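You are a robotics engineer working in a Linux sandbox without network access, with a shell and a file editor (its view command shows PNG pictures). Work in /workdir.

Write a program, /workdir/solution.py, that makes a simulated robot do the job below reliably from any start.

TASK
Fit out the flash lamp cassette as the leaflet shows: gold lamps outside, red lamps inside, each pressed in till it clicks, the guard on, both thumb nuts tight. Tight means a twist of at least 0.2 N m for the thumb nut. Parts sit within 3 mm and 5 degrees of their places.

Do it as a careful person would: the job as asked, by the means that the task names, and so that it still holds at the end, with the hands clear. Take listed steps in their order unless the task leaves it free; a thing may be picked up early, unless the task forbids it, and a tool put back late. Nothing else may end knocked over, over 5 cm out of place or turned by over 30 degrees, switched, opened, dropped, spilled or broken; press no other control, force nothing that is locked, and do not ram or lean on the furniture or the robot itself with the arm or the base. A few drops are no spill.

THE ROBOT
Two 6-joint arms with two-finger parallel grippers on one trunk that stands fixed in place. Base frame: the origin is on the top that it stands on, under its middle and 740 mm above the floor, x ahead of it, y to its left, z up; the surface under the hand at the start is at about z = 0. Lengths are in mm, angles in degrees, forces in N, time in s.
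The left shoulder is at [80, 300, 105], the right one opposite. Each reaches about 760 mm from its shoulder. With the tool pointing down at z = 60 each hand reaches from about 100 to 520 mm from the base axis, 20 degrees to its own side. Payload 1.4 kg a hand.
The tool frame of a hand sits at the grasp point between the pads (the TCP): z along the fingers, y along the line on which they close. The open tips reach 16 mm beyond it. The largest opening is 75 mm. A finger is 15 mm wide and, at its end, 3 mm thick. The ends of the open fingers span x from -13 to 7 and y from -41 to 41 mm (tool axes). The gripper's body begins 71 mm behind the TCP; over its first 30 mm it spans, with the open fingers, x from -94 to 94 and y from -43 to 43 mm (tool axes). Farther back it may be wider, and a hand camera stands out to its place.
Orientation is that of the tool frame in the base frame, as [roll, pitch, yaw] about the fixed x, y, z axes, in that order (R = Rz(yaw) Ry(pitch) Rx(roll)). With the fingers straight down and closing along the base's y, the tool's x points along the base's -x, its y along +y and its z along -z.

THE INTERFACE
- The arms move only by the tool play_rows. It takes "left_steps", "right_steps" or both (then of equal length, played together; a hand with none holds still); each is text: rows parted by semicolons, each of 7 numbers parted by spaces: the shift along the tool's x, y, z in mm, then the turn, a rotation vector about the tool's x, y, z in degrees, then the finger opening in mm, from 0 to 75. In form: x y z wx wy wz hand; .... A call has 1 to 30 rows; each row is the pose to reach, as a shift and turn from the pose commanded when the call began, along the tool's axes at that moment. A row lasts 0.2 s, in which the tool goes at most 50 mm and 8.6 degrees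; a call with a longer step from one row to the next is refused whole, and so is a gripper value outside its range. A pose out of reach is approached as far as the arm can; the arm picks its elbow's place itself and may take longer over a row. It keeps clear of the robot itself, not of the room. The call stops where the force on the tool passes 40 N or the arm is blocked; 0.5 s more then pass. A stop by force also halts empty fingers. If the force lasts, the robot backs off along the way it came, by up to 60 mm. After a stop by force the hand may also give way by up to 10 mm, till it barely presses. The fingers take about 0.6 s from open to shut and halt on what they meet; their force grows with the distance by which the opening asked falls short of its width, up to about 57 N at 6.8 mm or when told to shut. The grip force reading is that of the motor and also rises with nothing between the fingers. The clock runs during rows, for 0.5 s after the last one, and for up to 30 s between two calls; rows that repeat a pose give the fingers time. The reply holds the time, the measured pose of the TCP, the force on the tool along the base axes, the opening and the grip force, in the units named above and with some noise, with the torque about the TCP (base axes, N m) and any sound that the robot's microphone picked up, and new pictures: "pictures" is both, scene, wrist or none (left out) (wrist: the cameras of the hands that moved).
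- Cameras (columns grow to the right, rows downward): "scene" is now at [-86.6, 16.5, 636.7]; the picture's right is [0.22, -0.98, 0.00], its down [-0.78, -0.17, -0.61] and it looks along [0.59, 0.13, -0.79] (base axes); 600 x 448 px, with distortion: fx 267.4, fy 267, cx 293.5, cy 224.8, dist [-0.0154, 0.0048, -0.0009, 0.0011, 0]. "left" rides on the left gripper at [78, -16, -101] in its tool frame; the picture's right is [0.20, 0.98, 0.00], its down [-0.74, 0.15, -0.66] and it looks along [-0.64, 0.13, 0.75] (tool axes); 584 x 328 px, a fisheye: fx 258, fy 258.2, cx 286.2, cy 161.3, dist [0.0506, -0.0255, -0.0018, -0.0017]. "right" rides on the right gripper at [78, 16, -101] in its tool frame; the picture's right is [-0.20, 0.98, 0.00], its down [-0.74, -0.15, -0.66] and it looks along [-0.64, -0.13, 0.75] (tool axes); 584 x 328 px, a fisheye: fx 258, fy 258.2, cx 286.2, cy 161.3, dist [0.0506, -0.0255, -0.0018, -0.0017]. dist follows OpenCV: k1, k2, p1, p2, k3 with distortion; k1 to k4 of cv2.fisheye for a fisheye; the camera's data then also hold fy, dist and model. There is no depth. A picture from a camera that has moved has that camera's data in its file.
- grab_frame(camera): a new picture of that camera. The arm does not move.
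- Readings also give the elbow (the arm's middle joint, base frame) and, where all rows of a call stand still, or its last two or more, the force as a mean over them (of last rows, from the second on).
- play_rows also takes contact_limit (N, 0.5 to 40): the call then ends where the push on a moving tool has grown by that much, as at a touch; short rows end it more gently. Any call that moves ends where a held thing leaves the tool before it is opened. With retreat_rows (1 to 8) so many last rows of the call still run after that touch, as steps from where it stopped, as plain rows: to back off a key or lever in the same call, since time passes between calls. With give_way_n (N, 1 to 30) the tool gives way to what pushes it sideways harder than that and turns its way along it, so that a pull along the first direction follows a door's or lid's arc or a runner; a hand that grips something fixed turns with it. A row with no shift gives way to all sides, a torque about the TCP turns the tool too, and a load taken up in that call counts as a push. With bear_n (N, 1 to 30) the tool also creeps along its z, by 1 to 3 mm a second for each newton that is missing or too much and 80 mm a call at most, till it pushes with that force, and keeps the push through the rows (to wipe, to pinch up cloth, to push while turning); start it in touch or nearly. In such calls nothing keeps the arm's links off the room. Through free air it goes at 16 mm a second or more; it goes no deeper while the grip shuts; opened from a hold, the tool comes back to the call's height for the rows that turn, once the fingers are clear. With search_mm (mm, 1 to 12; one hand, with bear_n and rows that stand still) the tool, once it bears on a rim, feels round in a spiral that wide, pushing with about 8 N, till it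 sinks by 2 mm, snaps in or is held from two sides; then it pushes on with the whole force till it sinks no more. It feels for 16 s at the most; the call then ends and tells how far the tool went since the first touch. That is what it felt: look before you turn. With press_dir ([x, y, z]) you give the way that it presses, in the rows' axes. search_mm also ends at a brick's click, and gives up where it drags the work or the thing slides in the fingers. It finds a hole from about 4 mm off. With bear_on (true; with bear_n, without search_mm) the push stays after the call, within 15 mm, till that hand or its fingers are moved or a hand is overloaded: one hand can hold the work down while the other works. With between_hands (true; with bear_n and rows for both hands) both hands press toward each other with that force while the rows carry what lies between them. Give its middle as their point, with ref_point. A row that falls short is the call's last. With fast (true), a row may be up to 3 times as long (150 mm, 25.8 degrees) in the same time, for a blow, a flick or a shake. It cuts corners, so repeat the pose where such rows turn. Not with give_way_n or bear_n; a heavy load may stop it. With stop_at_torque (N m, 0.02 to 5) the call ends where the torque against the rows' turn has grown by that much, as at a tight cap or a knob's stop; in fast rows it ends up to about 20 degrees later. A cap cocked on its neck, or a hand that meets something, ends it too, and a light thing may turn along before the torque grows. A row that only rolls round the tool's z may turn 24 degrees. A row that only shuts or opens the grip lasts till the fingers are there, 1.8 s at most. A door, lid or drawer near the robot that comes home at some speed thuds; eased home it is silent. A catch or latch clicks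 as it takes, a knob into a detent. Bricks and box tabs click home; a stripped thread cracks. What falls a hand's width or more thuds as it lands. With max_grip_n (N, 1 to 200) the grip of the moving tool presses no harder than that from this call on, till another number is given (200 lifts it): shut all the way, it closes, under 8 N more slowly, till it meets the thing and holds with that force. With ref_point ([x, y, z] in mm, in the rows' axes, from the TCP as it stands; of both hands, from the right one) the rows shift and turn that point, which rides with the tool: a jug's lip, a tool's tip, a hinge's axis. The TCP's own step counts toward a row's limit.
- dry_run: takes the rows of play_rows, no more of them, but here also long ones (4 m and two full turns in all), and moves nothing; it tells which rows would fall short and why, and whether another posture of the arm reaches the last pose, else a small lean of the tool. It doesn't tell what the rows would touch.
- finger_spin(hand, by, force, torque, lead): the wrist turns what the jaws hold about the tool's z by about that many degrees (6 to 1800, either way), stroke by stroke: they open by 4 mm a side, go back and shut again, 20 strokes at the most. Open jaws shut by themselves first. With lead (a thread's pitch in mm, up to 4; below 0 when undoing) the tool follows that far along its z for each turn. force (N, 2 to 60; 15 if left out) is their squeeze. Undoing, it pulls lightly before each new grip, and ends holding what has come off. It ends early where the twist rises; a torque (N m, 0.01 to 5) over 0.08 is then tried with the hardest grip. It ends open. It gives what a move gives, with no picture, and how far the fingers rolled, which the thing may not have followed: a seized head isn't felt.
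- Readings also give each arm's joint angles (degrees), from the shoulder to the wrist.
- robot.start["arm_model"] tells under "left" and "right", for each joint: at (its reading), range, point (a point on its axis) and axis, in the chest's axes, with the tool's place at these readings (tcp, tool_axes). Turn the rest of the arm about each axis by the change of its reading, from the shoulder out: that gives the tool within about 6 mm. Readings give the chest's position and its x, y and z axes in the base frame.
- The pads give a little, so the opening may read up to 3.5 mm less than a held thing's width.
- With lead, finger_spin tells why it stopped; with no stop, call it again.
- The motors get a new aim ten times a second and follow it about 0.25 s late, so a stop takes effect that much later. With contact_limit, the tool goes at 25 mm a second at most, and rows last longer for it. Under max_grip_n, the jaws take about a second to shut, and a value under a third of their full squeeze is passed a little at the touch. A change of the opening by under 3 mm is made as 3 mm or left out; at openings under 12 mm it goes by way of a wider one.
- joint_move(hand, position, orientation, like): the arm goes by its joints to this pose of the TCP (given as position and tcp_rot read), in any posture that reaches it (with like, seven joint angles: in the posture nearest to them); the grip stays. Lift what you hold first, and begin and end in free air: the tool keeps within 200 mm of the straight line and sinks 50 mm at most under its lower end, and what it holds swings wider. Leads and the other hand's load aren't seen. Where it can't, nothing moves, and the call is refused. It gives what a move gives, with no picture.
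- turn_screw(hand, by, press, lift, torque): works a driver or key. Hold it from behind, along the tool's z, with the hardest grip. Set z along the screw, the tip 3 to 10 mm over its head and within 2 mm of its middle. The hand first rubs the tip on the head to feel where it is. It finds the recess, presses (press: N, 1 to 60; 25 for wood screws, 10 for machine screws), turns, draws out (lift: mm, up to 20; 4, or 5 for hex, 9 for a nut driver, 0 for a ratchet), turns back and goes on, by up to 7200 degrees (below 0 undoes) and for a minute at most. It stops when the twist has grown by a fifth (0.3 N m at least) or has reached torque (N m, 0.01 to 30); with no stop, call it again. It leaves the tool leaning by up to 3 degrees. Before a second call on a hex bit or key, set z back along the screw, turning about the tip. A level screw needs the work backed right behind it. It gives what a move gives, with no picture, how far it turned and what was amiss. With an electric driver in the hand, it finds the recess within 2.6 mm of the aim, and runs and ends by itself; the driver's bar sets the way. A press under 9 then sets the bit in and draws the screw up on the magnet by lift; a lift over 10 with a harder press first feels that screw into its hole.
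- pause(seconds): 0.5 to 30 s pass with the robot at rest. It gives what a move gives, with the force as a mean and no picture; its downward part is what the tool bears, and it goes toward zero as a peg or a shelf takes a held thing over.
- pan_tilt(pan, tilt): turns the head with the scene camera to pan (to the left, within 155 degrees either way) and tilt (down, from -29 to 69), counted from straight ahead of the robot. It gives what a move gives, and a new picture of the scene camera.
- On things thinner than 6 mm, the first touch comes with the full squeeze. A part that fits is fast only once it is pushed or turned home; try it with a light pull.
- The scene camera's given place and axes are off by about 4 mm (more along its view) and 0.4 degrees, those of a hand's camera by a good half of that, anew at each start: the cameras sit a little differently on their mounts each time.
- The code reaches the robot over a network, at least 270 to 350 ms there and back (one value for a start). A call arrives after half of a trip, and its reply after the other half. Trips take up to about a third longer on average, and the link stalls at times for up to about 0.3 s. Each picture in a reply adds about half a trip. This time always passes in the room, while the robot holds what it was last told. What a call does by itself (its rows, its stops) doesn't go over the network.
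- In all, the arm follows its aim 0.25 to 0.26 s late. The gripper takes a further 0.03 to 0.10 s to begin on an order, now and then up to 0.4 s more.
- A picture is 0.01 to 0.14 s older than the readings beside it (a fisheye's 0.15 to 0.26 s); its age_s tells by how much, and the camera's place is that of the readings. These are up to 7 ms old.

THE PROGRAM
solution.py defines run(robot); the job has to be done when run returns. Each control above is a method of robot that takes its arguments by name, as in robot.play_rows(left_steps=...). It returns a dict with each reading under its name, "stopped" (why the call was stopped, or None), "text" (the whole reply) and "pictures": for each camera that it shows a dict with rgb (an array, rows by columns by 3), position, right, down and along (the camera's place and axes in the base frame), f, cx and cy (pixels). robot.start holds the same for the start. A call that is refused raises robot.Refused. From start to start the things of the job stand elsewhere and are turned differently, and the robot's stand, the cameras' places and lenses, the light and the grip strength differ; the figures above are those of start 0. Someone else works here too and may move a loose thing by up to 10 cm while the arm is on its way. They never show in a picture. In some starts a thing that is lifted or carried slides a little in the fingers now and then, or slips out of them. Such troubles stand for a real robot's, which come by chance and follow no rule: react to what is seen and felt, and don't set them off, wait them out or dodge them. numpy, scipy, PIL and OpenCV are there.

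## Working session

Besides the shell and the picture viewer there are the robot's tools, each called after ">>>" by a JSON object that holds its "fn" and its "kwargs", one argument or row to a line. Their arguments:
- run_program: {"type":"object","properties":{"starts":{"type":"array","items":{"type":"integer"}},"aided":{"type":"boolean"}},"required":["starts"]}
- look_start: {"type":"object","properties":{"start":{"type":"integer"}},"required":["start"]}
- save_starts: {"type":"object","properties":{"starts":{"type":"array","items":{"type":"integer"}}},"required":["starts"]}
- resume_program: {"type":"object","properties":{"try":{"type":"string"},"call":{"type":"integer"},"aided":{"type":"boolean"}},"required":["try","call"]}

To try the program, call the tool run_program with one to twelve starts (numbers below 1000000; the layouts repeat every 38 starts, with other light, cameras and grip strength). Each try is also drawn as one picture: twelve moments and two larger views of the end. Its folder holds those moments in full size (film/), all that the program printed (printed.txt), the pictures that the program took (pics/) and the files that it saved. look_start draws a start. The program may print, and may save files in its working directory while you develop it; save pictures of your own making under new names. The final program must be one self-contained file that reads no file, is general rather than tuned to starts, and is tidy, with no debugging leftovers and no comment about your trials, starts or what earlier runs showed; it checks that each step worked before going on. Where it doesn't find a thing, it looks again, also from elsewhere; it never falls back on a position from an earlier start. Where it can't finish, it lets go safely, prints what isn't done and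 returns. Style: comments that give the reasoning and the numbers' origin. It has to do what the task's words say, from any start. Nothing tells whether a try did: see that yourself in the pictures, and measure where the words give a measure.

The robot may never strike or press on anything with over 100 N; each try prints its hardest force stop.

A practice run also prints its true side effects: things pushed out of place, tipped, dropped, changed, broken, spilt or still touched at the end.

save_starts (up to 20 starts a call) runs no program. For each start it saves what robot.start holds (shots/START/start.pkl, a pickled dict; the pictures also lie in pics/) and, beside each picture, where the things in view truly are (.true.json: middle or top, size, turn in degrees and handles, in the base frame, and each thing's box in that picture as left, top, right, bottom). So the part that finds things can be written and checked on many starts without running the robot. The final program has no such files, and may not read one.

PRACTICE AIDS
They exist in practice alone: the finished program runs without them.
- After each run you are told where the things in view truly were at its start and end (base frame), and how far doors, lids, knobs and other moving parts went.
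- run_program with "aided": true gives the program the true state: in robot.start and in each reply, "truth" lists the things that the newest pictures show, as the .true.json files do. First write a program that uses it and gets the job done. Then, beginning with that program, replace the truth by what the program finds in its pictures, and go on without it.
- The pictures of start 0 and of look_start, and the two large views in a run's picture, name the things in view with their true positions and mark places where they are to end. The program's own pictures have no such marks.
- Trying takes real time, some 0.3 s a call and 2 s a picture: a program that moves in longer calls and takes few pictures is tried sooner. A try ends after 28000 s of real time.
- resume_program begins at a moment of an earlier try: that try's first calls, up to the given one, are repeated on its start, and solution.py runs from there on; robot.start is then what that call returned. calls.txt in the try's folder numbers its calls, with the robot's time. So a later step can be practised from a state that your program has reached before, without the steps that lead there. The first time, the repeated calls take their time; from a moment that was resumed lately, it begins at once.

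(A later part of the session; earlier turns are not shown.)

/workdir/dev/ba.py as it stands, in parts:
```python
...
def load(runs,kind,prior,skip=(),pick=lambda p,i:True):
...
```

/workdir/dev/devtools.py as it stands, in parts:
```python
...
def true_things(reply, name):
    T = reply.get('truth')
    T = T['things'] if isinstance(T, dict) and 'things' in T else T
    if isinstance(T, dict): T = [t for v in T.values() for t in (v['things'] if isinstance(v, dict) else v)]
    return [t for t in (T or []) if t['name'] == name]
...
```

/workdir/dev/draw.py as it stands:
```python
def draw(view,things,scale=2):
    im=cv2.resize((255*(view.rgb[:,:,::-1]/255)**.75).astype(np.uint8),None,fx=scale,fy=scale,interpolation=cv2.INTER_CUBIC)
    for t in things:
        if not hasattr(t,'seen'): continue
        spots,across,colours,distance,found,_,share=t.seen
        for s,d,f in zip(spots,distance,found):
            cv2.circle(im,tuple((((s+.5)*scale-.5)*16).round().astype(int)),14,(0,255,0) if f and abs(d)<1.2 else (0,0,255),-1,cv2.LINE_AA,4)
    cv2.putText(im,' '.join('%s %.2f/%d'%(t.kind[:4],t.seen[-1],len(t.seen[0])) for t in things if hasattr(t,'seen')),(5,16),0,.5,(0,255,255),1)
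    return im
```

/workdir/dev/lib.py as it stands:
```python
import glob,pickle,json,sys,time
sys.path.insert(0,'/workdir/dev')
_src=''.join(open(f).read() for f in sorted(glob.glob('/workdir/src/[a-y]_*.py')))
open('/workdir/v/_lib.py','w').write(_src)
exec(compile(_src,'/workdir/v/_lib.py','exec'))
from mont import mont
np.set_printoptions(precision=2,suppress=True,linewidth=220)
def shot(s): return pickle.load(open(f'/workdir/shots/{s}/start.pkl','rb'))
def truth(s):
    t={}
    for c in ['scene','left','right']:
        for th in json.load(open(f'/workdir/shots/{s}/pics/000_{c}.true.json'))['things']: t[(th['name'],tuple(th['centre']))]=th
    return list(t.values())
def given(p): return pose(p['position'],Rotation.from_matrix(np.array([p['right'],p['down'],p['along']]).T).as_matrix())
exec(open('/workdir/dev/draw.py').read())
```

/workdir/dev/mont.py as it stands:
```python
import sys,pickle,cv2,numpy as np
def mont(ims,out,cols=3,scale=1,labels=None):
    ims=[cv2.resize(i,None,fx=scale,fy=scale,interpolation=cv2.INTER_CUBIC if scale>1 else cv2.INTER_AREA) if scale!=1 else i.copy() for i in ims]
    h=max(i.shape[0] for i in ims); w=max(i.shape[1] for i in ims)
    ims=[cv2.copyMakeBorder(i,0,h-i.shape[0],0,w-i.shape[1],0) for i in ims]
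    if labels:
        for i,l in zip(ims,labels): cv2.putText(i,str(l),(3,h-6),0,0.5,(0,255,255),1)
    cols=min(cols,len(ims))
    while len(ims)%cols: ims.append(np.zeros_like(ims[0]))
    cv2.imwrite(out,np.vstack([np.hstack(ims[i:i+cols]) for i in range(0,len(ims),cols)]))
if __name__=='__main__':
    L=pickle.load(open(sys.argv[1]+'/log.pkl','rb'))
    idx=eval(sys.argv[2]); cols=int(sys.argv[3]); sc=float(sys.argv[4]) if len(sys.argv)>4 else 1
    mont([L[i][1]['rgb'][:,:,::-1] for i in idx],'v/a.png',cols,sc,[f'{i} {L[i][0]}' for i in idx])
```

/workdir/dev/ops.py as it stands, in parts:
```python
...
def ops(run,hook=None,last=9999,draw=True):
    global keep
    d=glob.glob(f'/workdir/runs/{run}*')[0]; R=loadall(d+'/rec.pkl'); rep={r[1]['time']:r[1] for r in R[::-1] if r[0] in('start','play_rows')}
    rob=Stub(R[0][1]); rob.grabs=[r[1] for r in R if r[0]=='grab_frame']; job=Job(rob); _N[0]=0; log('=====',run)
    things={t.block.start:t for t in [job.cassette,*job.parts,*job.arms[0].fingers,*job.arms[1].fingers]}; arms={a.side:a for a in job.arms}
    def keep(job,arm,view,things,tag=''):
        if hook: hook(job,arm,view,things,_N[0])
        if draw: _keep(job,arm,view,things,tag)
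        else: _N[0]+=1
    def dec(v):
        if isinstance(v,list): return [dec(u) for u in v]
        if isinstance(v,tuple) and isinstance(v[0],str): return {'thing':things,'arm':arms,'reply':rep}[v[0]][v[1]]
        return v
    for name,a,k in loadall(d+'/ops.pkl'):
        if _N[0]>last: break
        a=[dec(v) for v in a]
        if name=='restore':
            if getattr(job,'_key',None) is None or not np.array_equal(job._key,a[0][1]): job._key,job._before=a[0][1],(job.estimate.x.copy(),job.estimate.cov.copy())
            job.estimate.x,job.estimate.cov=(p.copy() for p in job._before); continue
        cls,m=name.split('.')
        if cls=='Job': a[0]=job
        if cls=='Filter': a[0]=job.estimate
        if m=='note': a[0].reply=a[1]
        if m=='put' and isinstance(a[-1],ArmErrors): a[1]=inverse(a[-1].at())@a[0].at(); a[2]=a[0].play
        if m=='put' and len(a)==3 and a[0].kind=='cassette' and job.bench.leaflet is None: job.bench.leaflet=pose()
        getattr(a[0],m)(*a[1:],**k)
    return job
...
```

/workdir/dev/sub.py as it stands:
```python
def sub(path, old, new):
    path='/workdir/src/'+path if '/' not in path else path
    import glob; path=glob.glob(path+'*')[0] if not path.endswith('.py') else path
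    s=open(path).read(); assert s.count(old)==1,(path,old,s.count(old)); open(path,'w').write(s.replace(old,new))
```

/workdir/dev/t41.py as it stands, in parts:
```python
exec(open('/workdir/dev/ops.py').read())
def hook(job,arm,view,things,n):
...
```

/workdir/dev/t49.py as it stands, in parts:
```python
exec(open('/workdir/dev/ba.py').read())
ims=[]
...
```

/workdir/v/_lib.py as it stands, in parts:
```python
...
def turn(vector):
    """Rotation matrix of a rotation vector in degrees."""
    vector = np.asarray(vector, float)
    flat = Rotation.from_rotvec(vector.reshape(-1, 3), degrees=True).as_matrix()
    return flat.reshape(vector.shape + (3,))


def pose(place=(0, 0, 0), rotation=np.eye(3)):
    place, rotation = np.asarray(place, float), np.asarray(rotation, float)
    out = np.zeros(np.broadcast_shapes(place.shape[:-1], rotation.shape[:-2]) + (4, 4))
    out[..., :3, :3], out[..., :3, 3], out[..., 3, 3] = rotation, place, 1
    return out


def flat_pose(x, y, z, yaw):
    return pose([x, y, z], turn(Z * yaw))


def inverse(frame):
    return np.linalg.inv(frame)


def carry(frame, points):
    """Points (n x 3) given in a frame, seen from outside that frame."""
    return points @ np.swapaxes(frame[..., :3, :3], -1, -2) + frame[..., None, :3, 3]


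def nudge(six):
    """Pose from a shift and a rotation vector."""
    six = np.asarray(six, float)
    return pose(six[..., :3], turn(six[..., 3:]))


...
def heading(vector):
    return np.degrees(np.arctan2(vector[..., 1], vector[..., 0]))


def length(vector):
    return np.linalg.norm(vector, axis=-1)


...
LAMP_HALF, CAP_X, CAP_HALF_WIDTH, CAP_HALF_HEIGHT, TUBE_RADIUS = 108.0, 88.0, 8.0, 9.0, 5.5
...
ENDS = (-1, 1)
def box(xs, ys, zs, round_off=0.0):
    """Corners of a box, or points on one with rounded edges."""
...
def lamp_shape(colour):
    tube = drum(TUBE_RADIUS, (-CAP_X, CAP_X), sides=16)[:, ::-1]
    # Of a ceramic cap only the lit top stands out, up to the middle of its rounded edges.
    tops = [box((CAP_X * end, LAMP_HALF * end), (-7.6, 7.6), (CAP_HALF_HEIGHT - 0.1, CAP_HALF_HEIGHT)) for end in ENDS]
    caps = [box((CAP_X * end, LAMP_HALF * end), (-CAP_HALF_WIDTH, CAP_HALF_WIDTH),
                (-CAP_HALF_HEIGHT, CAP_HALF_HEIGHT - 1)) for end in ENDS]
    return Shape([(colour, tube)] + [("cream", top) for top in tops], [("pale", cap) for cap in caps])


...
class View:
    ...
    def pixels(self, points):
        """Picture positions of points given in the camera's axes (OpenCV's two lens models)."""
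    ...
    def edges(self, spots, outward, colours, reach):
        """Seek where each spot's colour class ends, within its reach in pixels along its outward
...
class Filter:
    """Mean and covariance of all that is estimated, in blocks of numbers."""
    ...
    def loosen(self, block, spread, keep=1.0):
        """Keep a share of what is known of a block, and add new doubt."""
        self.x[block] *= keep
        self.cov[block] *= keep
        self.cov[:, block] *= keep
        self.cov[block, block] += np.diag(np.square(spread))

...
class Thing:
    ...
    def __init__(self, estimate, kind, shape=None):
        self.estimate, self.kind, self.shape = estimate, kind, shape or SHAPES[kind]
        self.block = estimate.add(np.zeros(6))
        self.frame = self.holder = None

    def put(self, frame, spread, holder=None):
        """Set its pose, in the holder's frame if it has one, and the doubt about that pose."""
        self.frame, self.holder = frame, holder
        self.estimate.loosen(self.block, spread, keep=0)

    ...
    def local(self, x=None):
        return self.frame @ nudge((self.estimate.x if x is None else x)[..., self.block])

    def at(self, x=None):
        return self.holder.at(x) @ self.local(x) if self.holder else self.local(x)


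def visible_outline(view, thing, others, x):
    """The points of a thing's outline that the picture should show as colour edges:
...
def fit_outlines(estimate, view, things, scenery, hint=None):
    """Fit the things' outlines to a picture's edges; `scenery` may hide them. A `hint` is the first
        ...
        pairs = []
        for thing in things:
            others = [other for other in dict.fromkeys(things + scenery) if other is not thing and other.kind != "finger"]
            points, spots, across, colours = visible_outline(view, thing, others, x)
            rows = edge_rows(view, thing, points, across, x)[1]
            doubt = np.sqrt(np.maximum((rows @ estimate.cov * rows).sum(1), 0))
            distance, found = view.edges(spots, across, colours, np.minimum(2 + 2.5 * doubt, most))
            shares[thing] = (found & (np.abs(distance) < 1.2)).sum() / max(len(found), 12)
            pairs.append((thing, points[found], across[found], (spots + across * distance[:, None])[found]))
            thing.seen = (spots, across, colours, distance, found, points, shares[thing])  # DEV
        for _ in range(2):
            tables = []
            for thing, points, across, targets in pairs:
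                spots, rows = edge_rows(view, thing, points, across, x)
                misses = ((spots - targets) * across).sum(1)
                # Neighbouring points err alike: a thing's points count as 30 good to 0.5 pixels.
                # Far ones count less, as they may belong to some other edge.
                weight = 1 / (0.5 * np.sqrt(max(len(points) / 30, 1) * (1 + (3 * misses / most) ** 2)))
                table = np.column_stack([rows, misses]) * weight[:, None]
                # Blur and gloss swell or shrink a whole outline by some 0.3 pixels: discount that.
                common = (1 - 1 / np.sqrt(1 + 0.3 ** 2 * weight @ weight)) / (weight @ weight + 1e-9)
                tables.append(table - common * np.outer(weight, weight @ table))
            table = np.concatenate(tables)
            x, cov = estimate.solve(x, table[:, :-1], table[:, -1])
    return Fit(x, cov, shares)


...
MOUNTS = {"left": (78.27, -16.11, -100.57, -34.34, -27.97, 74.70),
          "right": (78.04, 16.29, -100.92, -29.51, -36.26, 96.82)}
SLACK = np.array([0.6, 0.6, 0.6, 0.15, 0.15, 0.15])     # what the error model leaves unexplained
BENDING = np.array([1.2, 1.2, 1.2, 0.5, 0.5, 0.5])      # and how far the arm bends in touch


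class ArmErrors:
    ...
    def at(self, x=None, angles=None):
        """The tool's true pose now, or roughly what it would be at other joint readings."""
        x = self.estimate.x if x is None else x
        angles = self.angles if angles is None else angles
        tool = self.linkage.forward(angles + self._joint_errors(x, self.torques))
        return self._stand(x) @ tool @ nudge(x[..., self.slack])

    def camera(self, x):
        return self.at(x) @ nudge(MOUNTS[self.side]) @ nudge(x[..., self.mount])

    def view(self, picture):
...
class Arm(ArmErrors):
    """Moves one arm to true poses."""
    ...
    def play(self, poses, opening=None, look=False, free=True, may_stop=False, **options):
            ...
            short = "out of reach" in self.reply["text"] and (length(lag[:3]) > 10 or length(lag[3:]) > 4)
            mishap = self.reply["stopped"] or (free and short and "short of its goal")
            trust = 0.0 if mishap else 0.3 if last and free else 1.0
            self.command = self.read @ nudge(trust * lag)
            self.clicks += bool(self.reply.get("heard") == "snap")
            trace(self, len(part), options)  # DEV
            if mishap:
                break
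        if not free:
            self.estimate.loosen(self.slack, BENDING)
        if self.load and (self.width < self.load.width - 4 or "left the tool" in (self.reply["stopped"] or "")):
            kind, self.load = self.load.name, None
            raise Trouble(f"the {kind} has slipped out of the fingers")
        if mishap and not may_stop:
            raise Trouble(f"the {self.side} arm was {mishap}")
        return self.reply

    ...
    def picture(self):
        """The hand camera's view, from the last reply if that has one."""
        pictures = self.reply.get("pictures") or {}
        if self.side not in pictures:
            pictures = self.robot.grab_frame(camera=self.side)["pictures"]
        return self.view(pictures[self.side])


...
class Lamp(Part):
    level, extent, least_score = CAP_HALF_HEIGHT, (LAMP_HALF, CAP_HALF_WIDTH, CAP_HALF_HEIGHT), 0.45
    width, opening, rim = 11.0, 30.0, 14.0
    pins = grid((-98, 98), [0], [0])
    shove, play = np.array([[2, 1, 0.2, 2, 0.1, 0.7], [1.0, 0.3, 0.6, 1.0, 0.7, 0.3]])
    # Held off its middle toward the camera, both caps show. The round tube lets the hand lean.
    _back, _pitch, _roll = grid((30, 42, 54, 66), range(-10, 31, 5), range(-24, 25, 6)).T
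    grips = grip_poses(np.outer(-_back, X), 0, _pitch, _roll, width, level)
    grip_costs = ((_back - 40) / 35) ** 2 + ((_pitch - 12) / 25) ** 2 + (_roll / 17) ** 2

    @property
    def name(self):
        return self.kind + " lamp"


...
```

```bash
cd /workdir; cat > dev/t51.py <<'E'
exec(open('/workdir/dev/lib.py').read())
class Stub:
    def __init__(s,start): s.start=start
out={'left':[],'right':[]}; G={'left':[],'right':[]}
for n in range(38):
    est=Filter(); st=shot(n)
    for side in out:
        arm=Arm(Stub(st),side,est); v=arm.picture(); f=fit_outlines(est,v,arm.fingers,[])
        M=nudge(MOUNTS[side])@nudge(f.x[arm.mount]); out[side].append(np.r_[M[:3,3],f.x[arm.mount][3:],np.sqrt(np.diag(f.cov)[arm.mount][:3])])
        G[side].append((inverse(arm.read)@given(st['pictures'][side]))[:3,3])
for s in out: print(s,np.mean(out[s],0),np.std(out[s],0)[:6],'given',np.mean(G[s],0),np.std(G[s],0), 'corr',[round(np.corrcoef(np.array(out[s])[:,i],np.array(G[s])[:,i])[0,1],2) for i in range(3)])
E
python3 dev/t51.py; for s in 0 1 3 4; do grep -B3 -A1 "pic.* see [rg].*/0 err\|pic.* see [rg].*/1 err" runs/020_start$s/log.txt | grep -B1 "w 1[01]" | head -4 | cut -c1-120; done
```

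```text
left [  78.07  -15.89 -100.41    0.04    0.06    0.05    0.58    0.57    0.29] [2.27 1.21 2.66 0.05 0.05 0.1 ] given [  78.27  -16.11 -100.57] [0.74 0.75 0.18] corr [np.float64(-0.16), np.float64(0.05), np.float64(-0.0)]
right [  77.87   16.58 -100.26    0.05   -0.01   -0.03    0.58    0.57    0.29] [1.73 1.37 2.15 0.05 0.04 0.1 ] given [  78.04   16.29 -100.92] [0.72 0.72 0.18] corr [np.float64(-0.36), np.float64(0.01), np.float64(-0.11)]
  [  65.5] l 13 [286.2 -15.9  17.3] F [ 1.  -1.6  2.1] w 30.5 g 0 tw 0.05    
  [  67.1] l  3 [284.1 -16.5  16.7] F [-1.1  1.9  1.3] w 11.1 g 56 tw 0.03    
  pic 010 see red 0.98/90 | red [303 -60   9]/-70/1 err [-2.8  0.5  0. ]
  [  69.2] l  5 [282.5 -16.2  37.5] F [-0.1  1.6 -2.1] w 10.9 g 57 tw -0.03    
  [  66.0] l 13 [166.9  93.1  17. ] F [0.  1.  3.5] w 29.6 g 0 tw 0.04    
  [  67.6] l  3 [164.9  93.2  16.8] F [-0.7  1.1  2.9] w 11.2 g 53 tw -0.00    
  pic 010 see red 0.88/90 | red [173  46  10]/94/1 err [-4.8  1.7 -1. ]
  [  69.7] l  5 [163.7  94.6  38.9] F [-0.1  0.1 -3. ] w 10.9 g 53 tw 0.03    
  [  66.7] r 13 [ 163.5 -127.1   16.1] F [0.3 0.  4.1] w 30.1 g 0 tw -0.03    
  [  68.5] r  3 [ 161.5 -126.9   16.1] F [0.1 0.2 4.1] w 11.2 g 54 tw 0.02    
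  pic 010 see red 0.97/93 | red [161 -81   9]/106/0 err [-12.2  -2.3   0. ]
  [  70.5] r  5 [ 161.4 -127.8   38.8] F [-0.3 -0.7 -2. ] w 11.2 g 54 tw 0.02    
  [  82.0] l 13 [200.3  78.9  17.2] F [-1.   1.3  2.8] w 30.1 g 0 tw 0.02    
  [  83.7] l  3 [199.3  79.2  17.2] F [-0.2  0.4  2.3] w 11.2 g 60 tw -0.01    
  pic 014 see red 0.87/85 | red [197  33   9]/-93/0 err [0.3 0.6 0. ]
  [  85.8] l  5 [198.2  79.6  38.9] F [ 0.   0.1 -2.6] w 11.2 g 60 tw -0.05    
```

```bash
cd /workdir; python3 - <<'E'
import sys; sys.path.insert(0,'dev')
from sub import sub
sub('b_','''    tops = [box((CAP_X * end, LAMP_HALF * end), (-7.6, 7.6), (CAP_HALF_HEIGHT - 0.1, CAP_HALF_HEIGHT)) for end in ENDS]
''','''    top = np.concatenate([box((CAP_X, LAMP_HALF), (-7.2, 7.2), [CAP_HALF_HEIGHT]),
                          box((CAP_X + 2, LAMP_HALF - 2), (-7.8, 7.8), [CAP_HALF_HEIGHT - 0.9])])
''')
sub('b_','[("cream", top) for top in tops]','[("cream", top * (end, 1, 1)) for end in ENDS]')
sub('f_','''BENDING = np.array([1.2, 1.2, 1.2, 0.5, 0.5, 0.5])      # and how far the arm bends in touch
''','')
sub('g_','''        if not free:
            self.estimate.loosen(self.slack, BENDING)
''','')
sub('e_','''            pairs.append((thing, points[found], across[found], (spots + across * distance[:, None])[found]))
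''','''            targets = spots + across * distance[:, None]
            pairs.append((thing, *(values[found] for values in (points, across, targets, colours))))
''')
sub('e_','for thing, points, across, targets in pairs:','for thing, points, across, targets, colours in pairs:')
sub('e_','''                # Blur and gloss swell or shrink a whole outline by some 0.3 pixels: discount that.
                common = (1 - 1 / np.sqrt(1 + 0.3 ** 2 * weight @ weight)) / (weight @ weight + 1e-9)
                tables.append(table - common * np.outer(weight, weight @ table))
''','''                # Blur and gloss swell or shrink all edges of one colour by some 0.4 pixels: discount that.
                for alike in (weight * (colours == colour) for colour in set(colours)):
                    common = (1 - 1 / np.sqrt(1 + 0.4 ** 2 * alike @ alike)) / (alike @ alike)
                    table -= common * np.outer(alike, alike @ table)
                tables.append(table)
''')
sub('e_','''    def put(self, frame, spread, holder=None):
        """Set its pose, in the holder's frame if it has one, and the doubt about that pose."""
        self.frame, self.holder = frame, holder
''','''    def put(self, frame, spread, holder=None, pivot=(0, 0, 0)):
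        """Set its pose, in the holder's frame if it has one, and the doubt about that pose:
        shifts along its own axes and turns about the pivot."""
        self.frame, self.holder, self.pivot = frame, holder, np.array(pivot)
''')
sub('e_','self.frame = self.holder = None','self.frame = self.holder = self.pivot = None')
sub('e_','''        return self.frame @ nudge((self.estimate.x if x is None else x)[..., self.block])''','''        change = nudge((self.estimate.x if x is None else x)[..., self.block])
        return self.frame @ pose(self.pivot) @ change @ pose(-self.pivot)''')
s=open('dev/ops.py').read()
s=s.replace("a[2]=a[0].play","a[2]=a[0].play/3; a=a[:4]; k=dict(pivot=inverse(a[1])[:3,3])")
s=s.replace("        if cls=='Job'","""        if os.environ.get('OLD'):
            if m=='loosen' and np.array_equal(a[2],[1.2,1.2,1.2,.5,.5,.5]): continue
            if m=='doubt' and a[0].holder: a[1]=a[0].play/3 if np.allclose(a[1][0],1/3) else a[0].play*(0,0,0,0,3,0) if a[1][0]==0 else a[0].play*0
        if cls=='Job'""")
open('dev/ops.py','w').write(s)
sub('h_','[1.0, 0.3, 0.6, 1.0, 0.7, 0.3]])\n    # Held','[1.0, 0.3, 0.3, 1.0, 0.5, 0.2]])\n    # Held')
E
export OLD=1; (PAR=1 python3 dev/t41.py 020_start0 020_start3 &  PAR=1 python3 dev/t41.py 020_start1 020_start4; wait)
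```

```text
020_start0 cassette [378.3 232.1  -0.2] [381.0, 232.0, 27.0] 
  err left  x 1.42±0.38  y 0.33±0.37  z 0.70±0.34
  err right x 2.02±0.65  y 0.18±0.29  z 0.61±0.42
  grip      share 0.85±0.12 min 0.63  tube -0.08±0.50  side 0.23±0.38  inner -0.11±0.39  end -0.02±0.32  far 0.32±0.23
  held      share 0.66±0.12 min 0.54  tube 0.12±0.88  side -0.03±0.58  inner -0.02±0.34  end -0.04±0.30  far -0.04±0.28
  table     share 0.95±0.21 min 0.00  tube -0.12±0.36  side 0.26±0.49  inner 0.07±0.25  end 0.08±0.27  far 0.22±0.36
020_start3 cassette [438.7  -9.3  -0.1] [449.0, -13.0, 27.0] 
  err right x 0.98±0.30  y 0.35±0.39  z 0.91±0.29
  grip      share 0.91±0.04 min 0.87  tube -0.06±0.30  side 0.32±0.33  inner -0.03±0.40  end -0.11±0.53  far 0.24±0.24
  held      share 0.73±0.08 min 0.55  tube 0.13±0.73  side -0.05±0.58  inner -0.03±0.38  end -0.08±0.38  far 0.10±0.28
  table     share 0.97±0.01 min 0.95  tube -0.16±0.27  side 0.23±0.35  inner 0.14±0.18  end 0.10±0.51  far 0.31±0.26
020_start1 cassette [396.1 216.3  -0.1] [401.0, 215.0, 27.0] 
  err left  x 1.87±1.04  y -0.67±0.46  z 0.86±0.47
  err right x 2.30±0.54  y 0.37±0.37  z 0.90±0.38
  grip      share 0.90±0.07 min 0.76  tube 0.20±0.56  side 0.14±0.46  inner -0.25±0.47  end -0.15±0.44  far -0.30±0.31
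  held      share 0.83±0.11 min 0.58  tube 0.30±0.76  side -0.16±0.56  inner -0.11±0.51  end -0.12±0.41  far -0.46±0.81
  table     share 0.97±0.02 min 0.92  tube 0.03±0.33  side 0.26±0.45  inner 0.11±0.22  end 0.11±0.36  far 0.12±0.35
020_start4 cassette [395.  139.5  -0.1] [396.0, 142.0, 27.0] 
  err left  x 1.23±0.37  y -0.08±0.32  z 0.71±0.32
  err right x 3.47±0.61  y -0.53±0.30  z 1.87±0.32
  grip      share 0.71±0.12 min 0.68  tube 0.04±0.43  side 0.26±0.48  inner 0.07±0.32  end 0.13±0.41
  held      share 0.74±0.12 min 0.53  tube 0.33±0.61  side -0.12±0.48  inner -0.12±0.45  end -0.01±0.37
  table     share 0.91±0.05 min 0.82  tube -0.18±0.46  side 0.29±0.39  inner 0.28±0.24  end 0.22±0.33  far 0.30±0.34
```

```bash
cd /workdir; cat > dev/t52.py <<'E'
exec(open('/workdir/dev/ops.py').read())
want=[int(v) for v in sys.argv[2].split(',')]; ims=[]
def hook(job,arm,view,things,n):
    if n not in want: return
    t=things[-1]; L=true_things(arm.reply,'quartz lamp'); C=(true_things(arm.reply,'lamp cassette') or true_things(job.robot.start,'lamp cassette'))[0]
    u=min(L,key=lambda u:length(np.array(u['centre'])-t.at()[:3,3])); cam=view.camera(job.estimate.x); cas=job.cassette.at(); ct=job.cassette.alike(flat_pose(*C['centre'][:2],0,C['yaw']))
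    b=carry(cas@inverse(ct),np.array([u['centre']]))[0]; p=np.degrees((u['foot_top_z'][1]-u['foot_top_z'][0]-18.3)/216); print(n,u,p)
    sc=5; x0,y0=(235,0) if arm.side=='left' else (215,0)
    im=cv2.resize((255*(view.rgb[y0:y0+270,x0:x0+125,::-1]/255)**.75).astype(np.uint8),None,fx=sc,fy=sc,interpolation=cv2.INTER_CUBIC)
    base=flat_pose(*b,heading(t.at()[:3,0]))
    for F,col in ((t.at(),(0,255,0)),(base@pose(rotation=turn(Y*p)),(255,0,0)),(base@pose(rotation=turn(-Y*p)),(0,255,255))):
        for e in ENDS:
            c=view.pixels(carry(inverse(cam)@F,np.array([(88*e,-7.5,9),(108*e,-7.5,9),(108*e,7.5,9),(88*e,7.5,9.)])))
            cv2.polylines(im,[(((c-(x0,y0)+.5)*sc-.5)*16).round().astype(np.int32)],True,col,1,cv2.LINE_AA,4)
        print(col,carry(F,np.array([[98.,0,0],[-98,0,0]]))[:,2]*1,np.sign((inverse(F)@cam)[0,3]))
    ims.append(im)
ops(sys.argv[1],hook,last=max(want),draw=False)
cv2.imwrite('/workdir/v/a.png',np.hstack(ims))
E
OLD=1 python3 dev/t52.py 020_start0 24,26,40
```

```text
24 {'name': 'quartz lamp', 'centre': [381.0, 231.0, 41.0], 'size': [216.0, 16.0, 18.0], 'yaw': -83.0, 'tilt': 2, 'foot_top_z': [31.0, 52.0]} 0.7161972439135289
(0, 255, 0) [42.1 41. ] -1.0
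(255, 0, 0) [39.7 42.1] -1.0
(0, 255, 255) [42.1 39.7] -1.0
26 {'name': 'quartz lamp', 'centre': [382.0, 232.0, 28.0], 'size': [216.0, 16.0, 18.0], 'yaw': -83.0, 'tilt': 3, 'foot_top_z': [15.0, 42.0]} 2.307746674832482
(0, 255, 0) [31.4 26.1] -1.0
(255, 0, 0) [23.9 31.8] -1.0
(0, 255, 255) [31.8 23.9] -1.0
40 {'name': 'quartz lamp', 'centre': [420.0, 237.0, 28.0], 'size': [216.0, 16.0, 18.0], 'yaw': -83.0, 'tilt': 2, 'foot_top_z': [15.0, 42.0]} 2.307746674832482
(0, 255, 0) [31.8 26.7] -1.0
(255, 0, 0) [23.9 31.8] -1.0
(0, 255, 255) [31.8 23.9] -1.0
```

View /workdir/v/a.png

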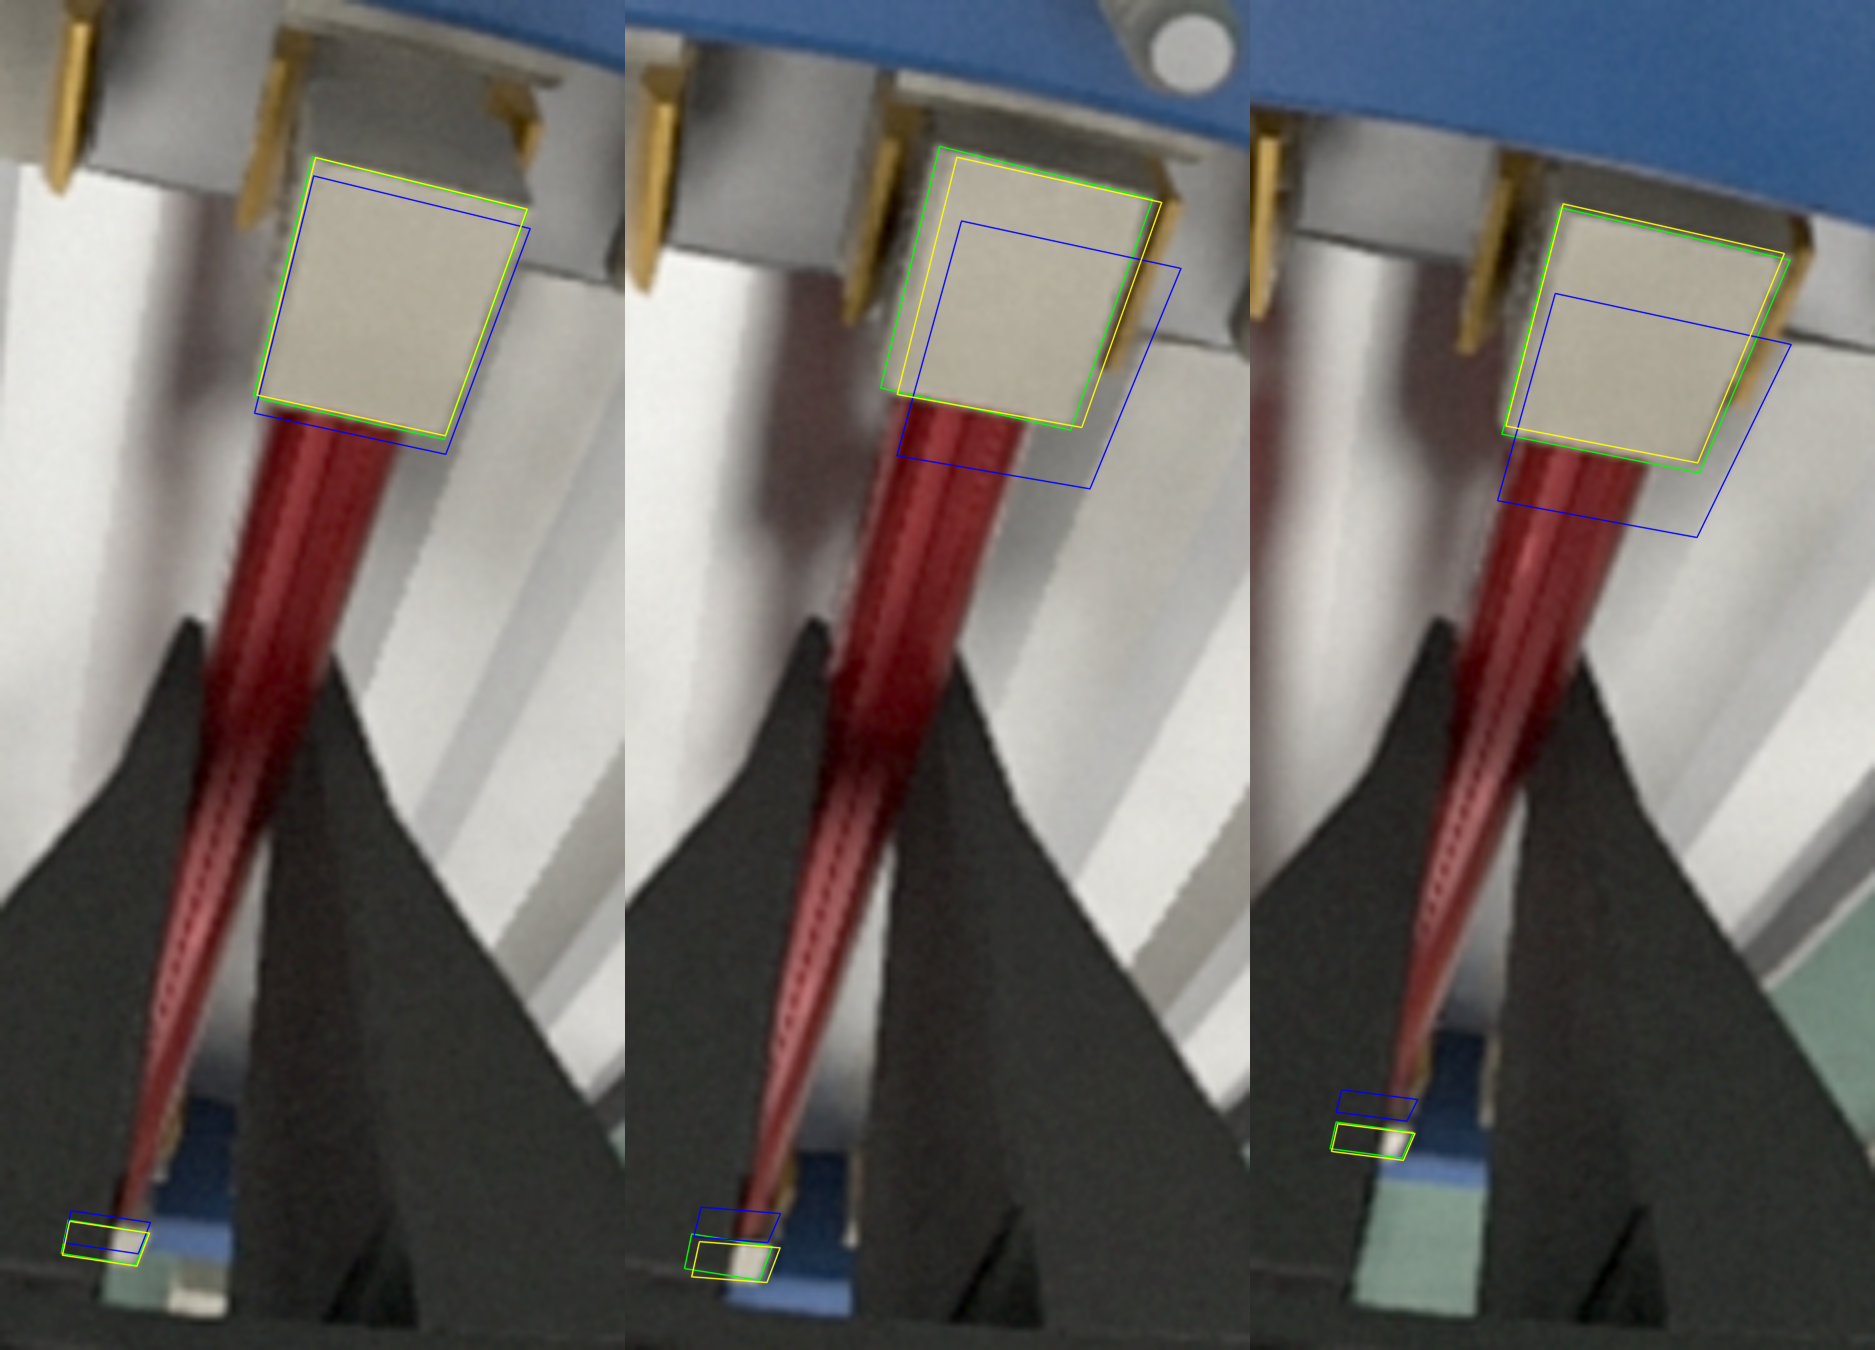

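```bash
cd /workdir; cat > dev/t53.py <<'E'
exec(open('/workdir/dev/ba.py').read())
from scipy.optimize import least_squares
for run in ['020_start0','020_start1','020_start3','020_start4']:
  for side in ('left','right'):
    items=load([run],['cassette'],None,pick=lambda p,i:p['tag'][3]==side and p['tag'][1][:1]==['cassette'] and (len(p['tag'][2])==1 or i%4==0))[:12]
    data=[]
    for I in items:
        v,t=I['v'],I['t']; pts,spots,ac,col=visible_outline(v,t,I['others'],None); d,f=v.edges(spots,ac,col,np.full(len(pts),2.5))
        data.append((v,t.frame,pts[f],(spots+ac*d[:,None])[f],ac[f],col[f]=='gold',v.focal.copy(),v.middle.copy(),np.array(v.dist)))
    def res(p,free):
        out=[]; q=p[:7]*free
        for i,(v,F,pts,tg,ac,g,f0,m0,d0) in enumerate(data):
            v.focal=f0*(1+q[0]/100); v.middle=m0+q[1:3]; v.dist=d0+np.array([q[3]/100,0,0,0])
            out.append(((v.pixels(carry(F@nudge(p[7+6*i:13+6*i]),pts+np.outer(g,Z)*q[6]))-tg)*ac).sum(1)+np.where(g,q[4],q[5]))
        return np.concatenate(out+[p[:7]*.01])
    for free in ([0,0,0,0,1,1,1],[1,1,1,1,1,1,1]):
        r=least_squares(res,np.zeros(7+6*len(data)),loss='soft_l1',f_scale=.3,args=(np.array(free),),max_nfev=8)
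        sh=[(inverse(F@nudge(r.x[7+6*i:13+6*i]))-inverse(F))[:3,3]*(np.sign(inverse(F)[0,3]),1,1) for i,(v,F,*_) in enumerate(data) if inverse(F)[2,3]<160]
        print(run,side,len(data),'f%% cx cy k1 gold blue leafz',r.x[:7],'cost %.0f'%r.cost,'near cam shift',np.mean(sh,0) if sh else '')
    del items,data
E
time python3 dev/t53.py
```

```text
020_start0 left 7 f%% cx cy k1 gold blue leafz [ 0.    0.    0.    0.   -0.04 -0.48 -0.58] cost 262 near cam shift [ 0.15  0.08 -0.91]
020_start0 left 7 f%% cx cy k1 gold blue leafz [ 0.14 -1.62 -2.58 -0.03 -0.04 -0.51 -0.64] cost 258 near cam shift [ 0.22  0.07 -1.11]
020_start0 right 5 f%% cx cy k1 gold blue leafz [ 0.    0.    0.    0.   -0.04  0.07  0.26] cost 92 near cam shift [ 0.16 -0.12 -0.65]
020_start0 right 5 f%% cx cy k1 gold blue leafz [ 0.2   0.04  0.23  0.07 -0.04 -0.03  0.16] cost 90 near cam shift [ 0.46 -0.02 -0.56]
020_start1 left 10 f%% cx cy k1 gold blue leafz [ 0.    0.    0.    0.   -0.02 -0.11 -0.31] cost 326 near cam shift [ 0.3   0.24 -0.71]
020_start1 left 10 f%% cx cy k1 gold blue leafz [-0.02 -2.36 -1.24  0.03 -0.03 -0.13 -0.38] cost 324 near cam shift [ 0.18  0.26 -0.84]
020_start1 right 6 f%% cx cy k1 gold blue leafz [ 0.    0.    0.    0.   -0.02 -0.05  0.22] cost 119 near cam shift [-0.03 -0.03 -0.69]
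020_start1 right 6 f%% cx cy k1 gold blue leafz [ -0.98  -7.46 -12.59  -0.69  -0.01  -0.11  -0.05] cost 115 near cam shift [-1.87 -2.02 -2.87]
020_start3 left 3 f%% cx cy k1 gold blue leafz [ 0.    0.    0.    0.   -0.04 -0.19 -0.24] cost 61 near cam shift 
020_start3 left 3 f%% cx cy k1 gold blue leafz [ 0.38 -2.65  1.74 -0.41 -0.03 -0.19 -0.18] cost 61 near cam shift 
020_start3 right 5 f%% cx cy k1 gold blue leafz [ 0.    0.    0.    0.   -0.06 -0.05 -0.05] cost 124 near cam shift [ 0.03  0.13 -0.7 ]
020_start3 right 5 f%% cx cy k1 gold blue leafz [ 0.74 -1.18 -1.41  0.11 -0.05 -0.19 -0.06] cost 119 near cam shift [ 1.03  0.26 -0.07]
020_start4 left 6 f%% cx cy k1 gold blue leafz [ 0.    0.    0.    0.   -0.07 -0.58 -0.62] cost 214 near cam shift [ 0.23  0.01 -1.06]
020_start4 left 6 f%% cx cy k1 gold blue leafz [ 0.74 -3.11 -1.5  -0.17 -0.07 -0.81 -0.82] cost 206 near cam shift [ 0.99  0.1  -0.74]
020_start4 right 9 f%% cx cy k1 gold blue leafz [ 0.    0.    0.    0.   -0.17 -0.28  0.09] cost 138 near cam shift [ 0.17  0.42 -0.37]
020_start4 right 9 f%% cx cy k1 gold blue leafz [ 0.43 -0.01 -0.03 -0.19 -0.17 -0.3   0.08] cost 137 near cam shift [ 0.7   0.24 -0.24]
real	0m5.117s
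user	0m9.238s
sys	0m0.230s
```

```bash
cd /workdir; export OLD=1; for s in 0 1 4; do python3 dev/t43.py 020_start$s 8 90 | awk '/ T eye/{last=$0; t=1} / H eye/{if(t){print last; print; t=0}}' | cut -c1-175 | head -16; echo; done
```

```text
10 l T eye [142.2  12.2  92.7] cap in tool [52.7  0.2 -2.1] tip -0.7 ends [9. 9.] true 9.0 [0.0, 19.0] 1 sh 0.97 far 1
11 l H eye [142.4  12.4  92.6] cap in tool [52.6  0.  -2.2] tip 73.5 ends [83.8 82.5] true 83.0 [73.0, 93.0] 3 sh 0.59 far 1 err [0.9 0.5 0.2] true x -3.1
21 l T eye [141.9  11.9  92.6] cap in tool [53.5  0.2 -2.3] tip -0.4 ends [9. 9.] true 9.0 [0.0, 19.0] 0 sh 0.99 far 3
22 l H eye [141.9  12.1  92.5] cap in tool [53.6  0.1 -2.3] tip 74.3 ends [83.8 84.3] true 84.0 [73.0, 94.0] 2 sh 0.63 far 2 err [ 1.1 -0.2  0.1] true x -2.0
34 l T eye [155.3  13.7  75.9] cap in tool [52.7 -0.5 -9.8] tip 0.8 ends [9.  8.9] true 9.0 [0.0, 18.0] 0 sh 1.00 far 1
35 l H eye [155.4  13.6  75.8] cap in tool [52.7 -0.4 -9.8] tip 72.1 ends [80.1 81. ] true 80.0 [69.0, 90.0] 2 sh 0.66 far 1 err [1.4 0.4 0.7] true x -2.0
43 r T eye [167.5 -21.7  53.1] cap in tool [ 47.6   0.2 -18.1] tip -0.3 ends [9. 9.] true 9.0 [0.0, 18.0] 0 sh 0.83 far 0
44 r H eye [167.6 -21.4  53.3] cap in tool [ 47.6   0.2 -18. ] tip 74.8 ends [85.2 81.5] true 83.0 [72.0, 94.0] 1 sh 0.57 far 0 err [ 1.6 -0.2  0.5] true x 6.9
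48 r T eye [168.4 -21.8  54.3] cap in tool [ 47.    0.1 -16.8] tip 0.2 ends [9. 9.] true 9.0 [0.0, 18.0] 0 sh 0.85 far 0
49 r H eye [168.5 -21.6  54.5] cap in tool [ 47.    0.2 -16.8] tip 73.0 ends [82.8 79.2] true 80.0 [69.0, 92.0] 1 sh 0.56 far 0 err [2.  0.4 1.1] true x 7.8
54 r T eye [168.4 -21.7  52.9] cap in tool [ 46.9   0.1 -17.8] tip -0.4 ends [9.1 9. ] true 9.0 [0.0, 18.0] 0 sh 0.85 far 0
55 r H eye [168.4 -21.7  53. ] cap in tool [ 46.9   0.2 -17.7] tip 74.8 ends [85.4 81.5] true 83.0 [72.0, 94.0] 1 sh 0.57 far 0 err [1.6 0.2 0.6] true x 7.7
61 r T eye [180.1 -22.5  52.6] cap in tool [ 36.8   0.1 -11.8] tip -0.4 ends [9. 9.] true 9.0 [0.0, 18.0] 0 sh 0.63 far 0
62 r H eye [180.3 -22.4  52.6] cap in tool [ 36.7   0.1 -11.7] tip 77.5 ends [87.8 84.2] true 86.0 [74.0, 97.0] 1 sh 0.54 far 0 err [1.4 0.4 0.2] true x -1.7
66 r T eye [179.7 -20.8  52.7] cap in tool [ 37.    0.6 -12.3] tip -0.7 ends [9.1 9. ] true 9.0 [0.0, 18.0] 0 sh 0.78 far 0
67 r H eye [179.7 -21.1  52.6] cap in tool [ 37.    0.6 -12.4] tip 74.6 ends [85.4 80.6] true 82.0 [70.0, 94.0] 2 sh 0.54 far 0 err [3.3 0.1 1.2] true x -1.7

10 l T eye [139.5  12.5  90.5] cap in tool [53.2  0.1 -2.6] tip -0.8 ends [9.1 9. ] true 10.0 [0.0, 19.0] 1 sh 0.97 far 0
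11 l H eye [139.6  12.8  90.4] cap in tool [53.2  0.1 -2.7] tip 72.9 ends [82.9 83.6] true 83.0 [73.0, 93.0] 2 sh 0.62 far 0 err [ 0.3 -1.3  0.3] true x -4.0
19 l T eye [139.7  10.9  90.7] cap in tool [53.   0.2 -2.5] tip -0.7 ends [9.1 9. ] true 9.0 [0.0, 19.0] 2 sh 0.98 far 0
20 l H eye [139.7  10.7  90.8] cap in tool [53.   0.2 -2.5] tip 70.5 ends [80.8 81. ] true 80.0 [70.0, 90.0] 3 sh 0.58 far 0 err [ 1.2 -0.9  1. ] true x 1.0
28 l T eye [138.8  23.2  91. ] cap in tool [53.2 -0.2 -0.3] tip 0.2 ends [9. 9.] true 9.0 [0.0, 18.0] 0 sh 0.93 far 0
29 l H eye [138.9  23.5  90.7] cap in tool [53.3  0.  -0.4] tip 72.7 ends [81.4 81.2] true 81.0 [72.0, 90.0] 2 sh 0.82 far 0 err [ 0.6 -0.8  0.4] true x 0.0
35 l T eye [166.1  23.4  72.1] cap in tool [39.4 -0.1 -5.3] tip -0.4 ends [9. 9.] true 9.0 [0.0, 18.0] 0 sh 0.98 far 0
36 l H eye [166.1  23.4  72.2] cap in tool [39.3 -0.2 -5.2] tip 71.5 ends [81.1 79.5] true 79.0 [70.0, 88.0] 2 sh 0.88 far 0 err [ 2.6 -0.5  1.4] true x -3.1
54 r T eye [156.  -11.9  64.5] cap in tool [ 51.1   0.4 -16.9] tip -1.1 ends [9.1 8.9] true 9.0 [0.0, 18.0] 0 sh 0.88 far 1
55 r H eye [156.  -11.8  64.3] cap in tool [ 51.2   0.3 -17. ] tip 75.8 ends [82.8 94.5] true 88.0 [73.0, 104.0] 4 sh 0.84 far 3 err [2.4 1.5 0.7] true x -2.0
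60 r T eye [156.4 -20.   63.5] cap in tool [ 51.2   0.3 -15.8] tip -0.9 ends [9.  8.9] true 9.0 [0.0, 18.0] 0 sh 0.92 far 3
61 r H eye [156.6 -19.7  63.4] cap in tool [ 51.1   0.3 -15.8] tip 77.7 ends [87.8 87.2] true 87.0 [76.0, 97.0] 4 sh 0.58 far 4 err [1.7 0.9 0.5] true x -1.0
66 r T eye [156.1 -18.4  64.4] cap in tool [ 51.2   0.2 -15.7] tip -1.2 ends [9. 9.] true 9.0 [0.0, 18.0] 0 sh 0.76 far 1
67 r H eye [156.  -18.   64.5] cap in tool [ 51.3   0.3 -15.7] tip 77.1 ends [87.6 86.2] true 86.0 [77.0, 96.0] 1 sh 0.64 far 2 err [2.4 0.8 1. ] true x 8.2
72 r T eye [156.3 -18.6  63.5] cap in tool [ 51.1   0.3 -16.3] tip -1.5 ends [9.  8.9] true 9.0 [0.0, 18.0] 0 sh 0.79 far 2
73 r H eye [156.3 -18.1  63.8] cap in tool [ 51.1   0.4 -16.2] tip 78.6 ends [89.4 88.3] true 88.0 [78.0, 98.0] 1 sh 0.62 far 2 err [ 2.5 -0.2  0.9] true x -4.1

14 l T eye [143.4  13.3  93.4] cap in tool [53.3  0.1 -2.2] tip -0.2 ends [9. 9.] true 9.0 [0.0, 18.0] 0 sh 0.93 far 0
15 l H eye [143.4  13.3  93.3] cap in tool [53.3  0.1 -2.2] tip 75.9 ends [85.1 85.7] true 85.0 [75.0, 95.0] 2 sh 0.65 far 0 err [ 1.2 -0.7  0.5] true x -1.0
20 l T eye [142.   12.5  93.6] cap in tool [54.4  0.1 -2.4] tip -0.3 ends [9. 9.] true 9.0 [0.0, 18.0] 0 sh 0.98 far 0
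21 l H eye [142.1  12.5  93.5] cap in tool [54.4  0.1 -2.4] tip 77.2 ends [86.4 87.2] true 86.0 [76.0, 96.0] 1 sh 0.72 far 0 err [ 1.5 -0.2  0.9] true x 0.0
26 l T eye [142.   13.1  93.6] cap in tool [54.4  0.1 -2.2] tip -0.1 ends [9. 9.] true 9.0 [0.0, 18.0] 0 sh 0.95 far 0
27 l H eye [142.1  12.9  93.5] cap in tool [54.4  0.1 -2.2] tip 77.5 ends [86.8 87. ] true 86.0 [76.0, 96.0] 2 sh 0.68 far 0 err [ 1.1 -0.6  1.1] true x -1.0
38 r T eye [171.1 -24.   61.8] cap in tool [38.6  0.8 -8.3] tip -0.1 ends [9. 9.] true 9.0 [0.0, 18.0] 0 sh 0.71 far 0
39 r H eye [170.9 -24.4  61.7] cap in tool [38.6  0.7 -8.3] tip 80.3 ends [88.6 94.7] true 90.0 [77.0, 104.0] 3 sh 0.55 far 0 err [ 2.7 -1.   1.8] true x -0.4
44 r T eye [170.9 -24.2  60.4] cap in tool [38.3  1.  -9.3] tip -1.0 ends [9. 9.] true 9.0 [0.0, 18.0] 0 sh 0.69 far 0
45 r H eye [170.8 -24.1  60.6] cap in tool [38.3  0.9 -9.3] tip 76.6 ends [85.7 91.9] true 87.0 [74.0, 100.0] 3 sh 0.54 far 0 err [ 3.8 -0.5  2. ] true x -1.8
49 r T eye [171.4 -23.9  61. ] cap in tool [38.   1.  -8.6] tip -0.6 ends [9. 9.] true 9.0 [0.0, 18.0] 0 sh 0.69 far 0
50 r H eye [171.4 -23.8  61.1] cap in tool [37.9  0.9 -8.6] tip 77.4 ends [86.4 91.3] true 87.0 [75.0, 100.0] 3 sh 0.57 far 0 err [ 4.1 -0.9  2. ] true x -2.6
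56 r T eye [171.5 -23.9  61.5] cap in tool [38.1  0.9 -8.1] tip -0.1 ends [9. 9.] true 9.0 [0.0, 18.0] 0 sh 0.71 far 0
57 r H eye [171.6 -24.   61.6] cap in tool [38.   0.8 -8. ] tip 79.2 ends [87.6 92.6] true 89.0 [76.0, 101.0] 3 sh 0.57 far 0 err [ 3.5 -0.5  1.3] true x -2.8
61 r T eye [170.8 -23.6  61.4] cap in tool [38.6  0.9 -8.6] tip -0.3 ends [9. 9.] true 9.0 [0.0, 18.0] 0 sh 0.71 far 0
62 r H eye [170.8 -23.6  61.5] cap in tool [38.6  0.8 -8.5] tip 77.6 ends [86.1 91.3] true 87.0 [74.0, 100.0] 3 sh 0.53 far 0 err [ 3.  -0.5  1.9] true x -1.7
```

```bash
cd /workdir; tail -12 runs/020_start5/log.txt | cut -c1-260; python3 - <<'E'
import pickle
f=open('/workdir/runs/020_start5/rec.pkl','rb'); R=[]
while True:
    try: R.append(pickle.load(f))
    except EOFError: break
for r in R:
    if 'out of reach' in r[1].get('text',''): print(r[0],r[1]['text'][:700])
E
grep -h "dry" runs/019_start0/calls.txt | head -3 | cut -c1-200; python3 - <<'E'
import pickle
f=open('/workdir/runs/019_start0/rec.pkl','rb'); n=0
while True:
    try: r=pickle.load(f)
    except EOFError: break
    if r[0]=='dry_run': print(r[2],r[1]['text'][:400]); n+=1
    if n>5: break
E
```

```text
offsets [ 1.2 -0.2 -0.8 -1.4  1.3 -0.1] stand [-5.8 -1.1  0.8  0.1 -0.1 -0. ] mount [ 1.8 -1.4 -4.8  0.1 -0.  -0.2]
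  [  50.7] r 23 [ 233.2 -552.2  138.3] F [ 1.9 -2.3  0.7] w 75.0 g 0 tw -0.02    
stock: cassette 0.83 [342.  83.] leaflet 1.00 [548. 246.]
   gold 0.98 339,-170 gold 0.93 435,-236 guard 0.98 381,433 guard 0.79 354,436 nut 1.00 432,247 nut 0.97 165,241 nut 0.81 462,427 red 1.00 150,-161 red 0.98 168,49 red 0.79 603,-236
  [  59.6] l 25 [  70.6 -137.7  100.5] F [-0.2 -2.5  0.9] w 75.0 g 0 tw -0.06    
find red 1.00:0.95
  pic 008 find red 0.97/144 | red [ 146 -158    9]/166/0 err [-1.4 -2.6  0. ]
PLAN red left home cost 0.0 {'_pitch': 10.0, '_roll': 0.0, '_back': 42.0} [ 144.6 -160.6] -> [345.   86.5] 0.0
  [  61.7] l 13 [  87.8 -147.8   66.3] F [-0.4  0.7  0.9] w 30.5 g 0 tw 0.01     row 2 (row 2: the arm would meet the robot's body; short by 8.0 mm and 0.0 degrees)
TROUBLE the left arm was short of its goal
STOPPED fetch
  [  67.8] l 25 [225.  542.8 134.2] F [2.8 3.1 2. ] w 30.5 g 0 tw -0.01    
play_rows time: 61.7
left_position: [79.7, -155.5, 76.9]
left_tcp_rot: [-176.7, 10.4, 163.4]
left_force: [-0.4, 0.7, 0.9]
left_torque: [0.03, -0.01, 0.02]
left_gripper_width: 30.5
left_grasp_force: 0.0
left_joint angles: [85.5, 40.3, 0.0, 59.9, 72.9, 98.5, 68.1]
left_elbow: [75.0, 109.8, 306.0]
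left hand out of reach, approached as far as the arm can: row 2 (row 2: the arm would meet the robot's body; short by 8.0 mm and 0.0 degrees)
right_position: [232.7, -545.2, 135.7]
right_tcp_rot: [179.6, 9.7, 125.1]
right_force: [0.8, -1.1, 0.4]
right_torque: [0.0, 0.01, 0.02]
right_gripper_width: 75.0
right_grasp_force: 0.1
right_joint angles: [-55.0, 6.7, 0.0, 94.2, 69.4, 89.6, -0.1]
right_elbow: [89.0, -342.
287 856.1 s dry_run
288 856.7 s dry_run
289 857.5 s dry_run
{'left_steps': '-55.24 55.70 87.43 -6.41 1.17 4.16 75.00'} left hand would fall short: row 1 (row 1: the arm would meet the robot's body; short by 71.0 mm and 5.0 degrees; another posture of the arm reaches the last pose)
{'left_steps': '-55.78 54.88 86.93 -6.10 -8.97 4.60 75.00'} left hand would fall short: row 1 (row 1: the arm would meet the robot's body; short by 74.0 mm and 8.0 degrees; no clear posture reaches the last pose from here; it does with the tool turned by [-15.0, -2.0, 2.0] degrees about the base axes)
{'left_steps': '-55.42 54.89 87.33 -3.43 -4.37 -5.22 75.00'} left hand would fall short: row 1 (row 1: the arm would meet the robot's body; short by 77.0 mm and 5.0 degrees; no clear posture reaches the last pose from here; it does with the tool turned by [-13.0, 7.0, 0.0] degrees about the base axes)
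```

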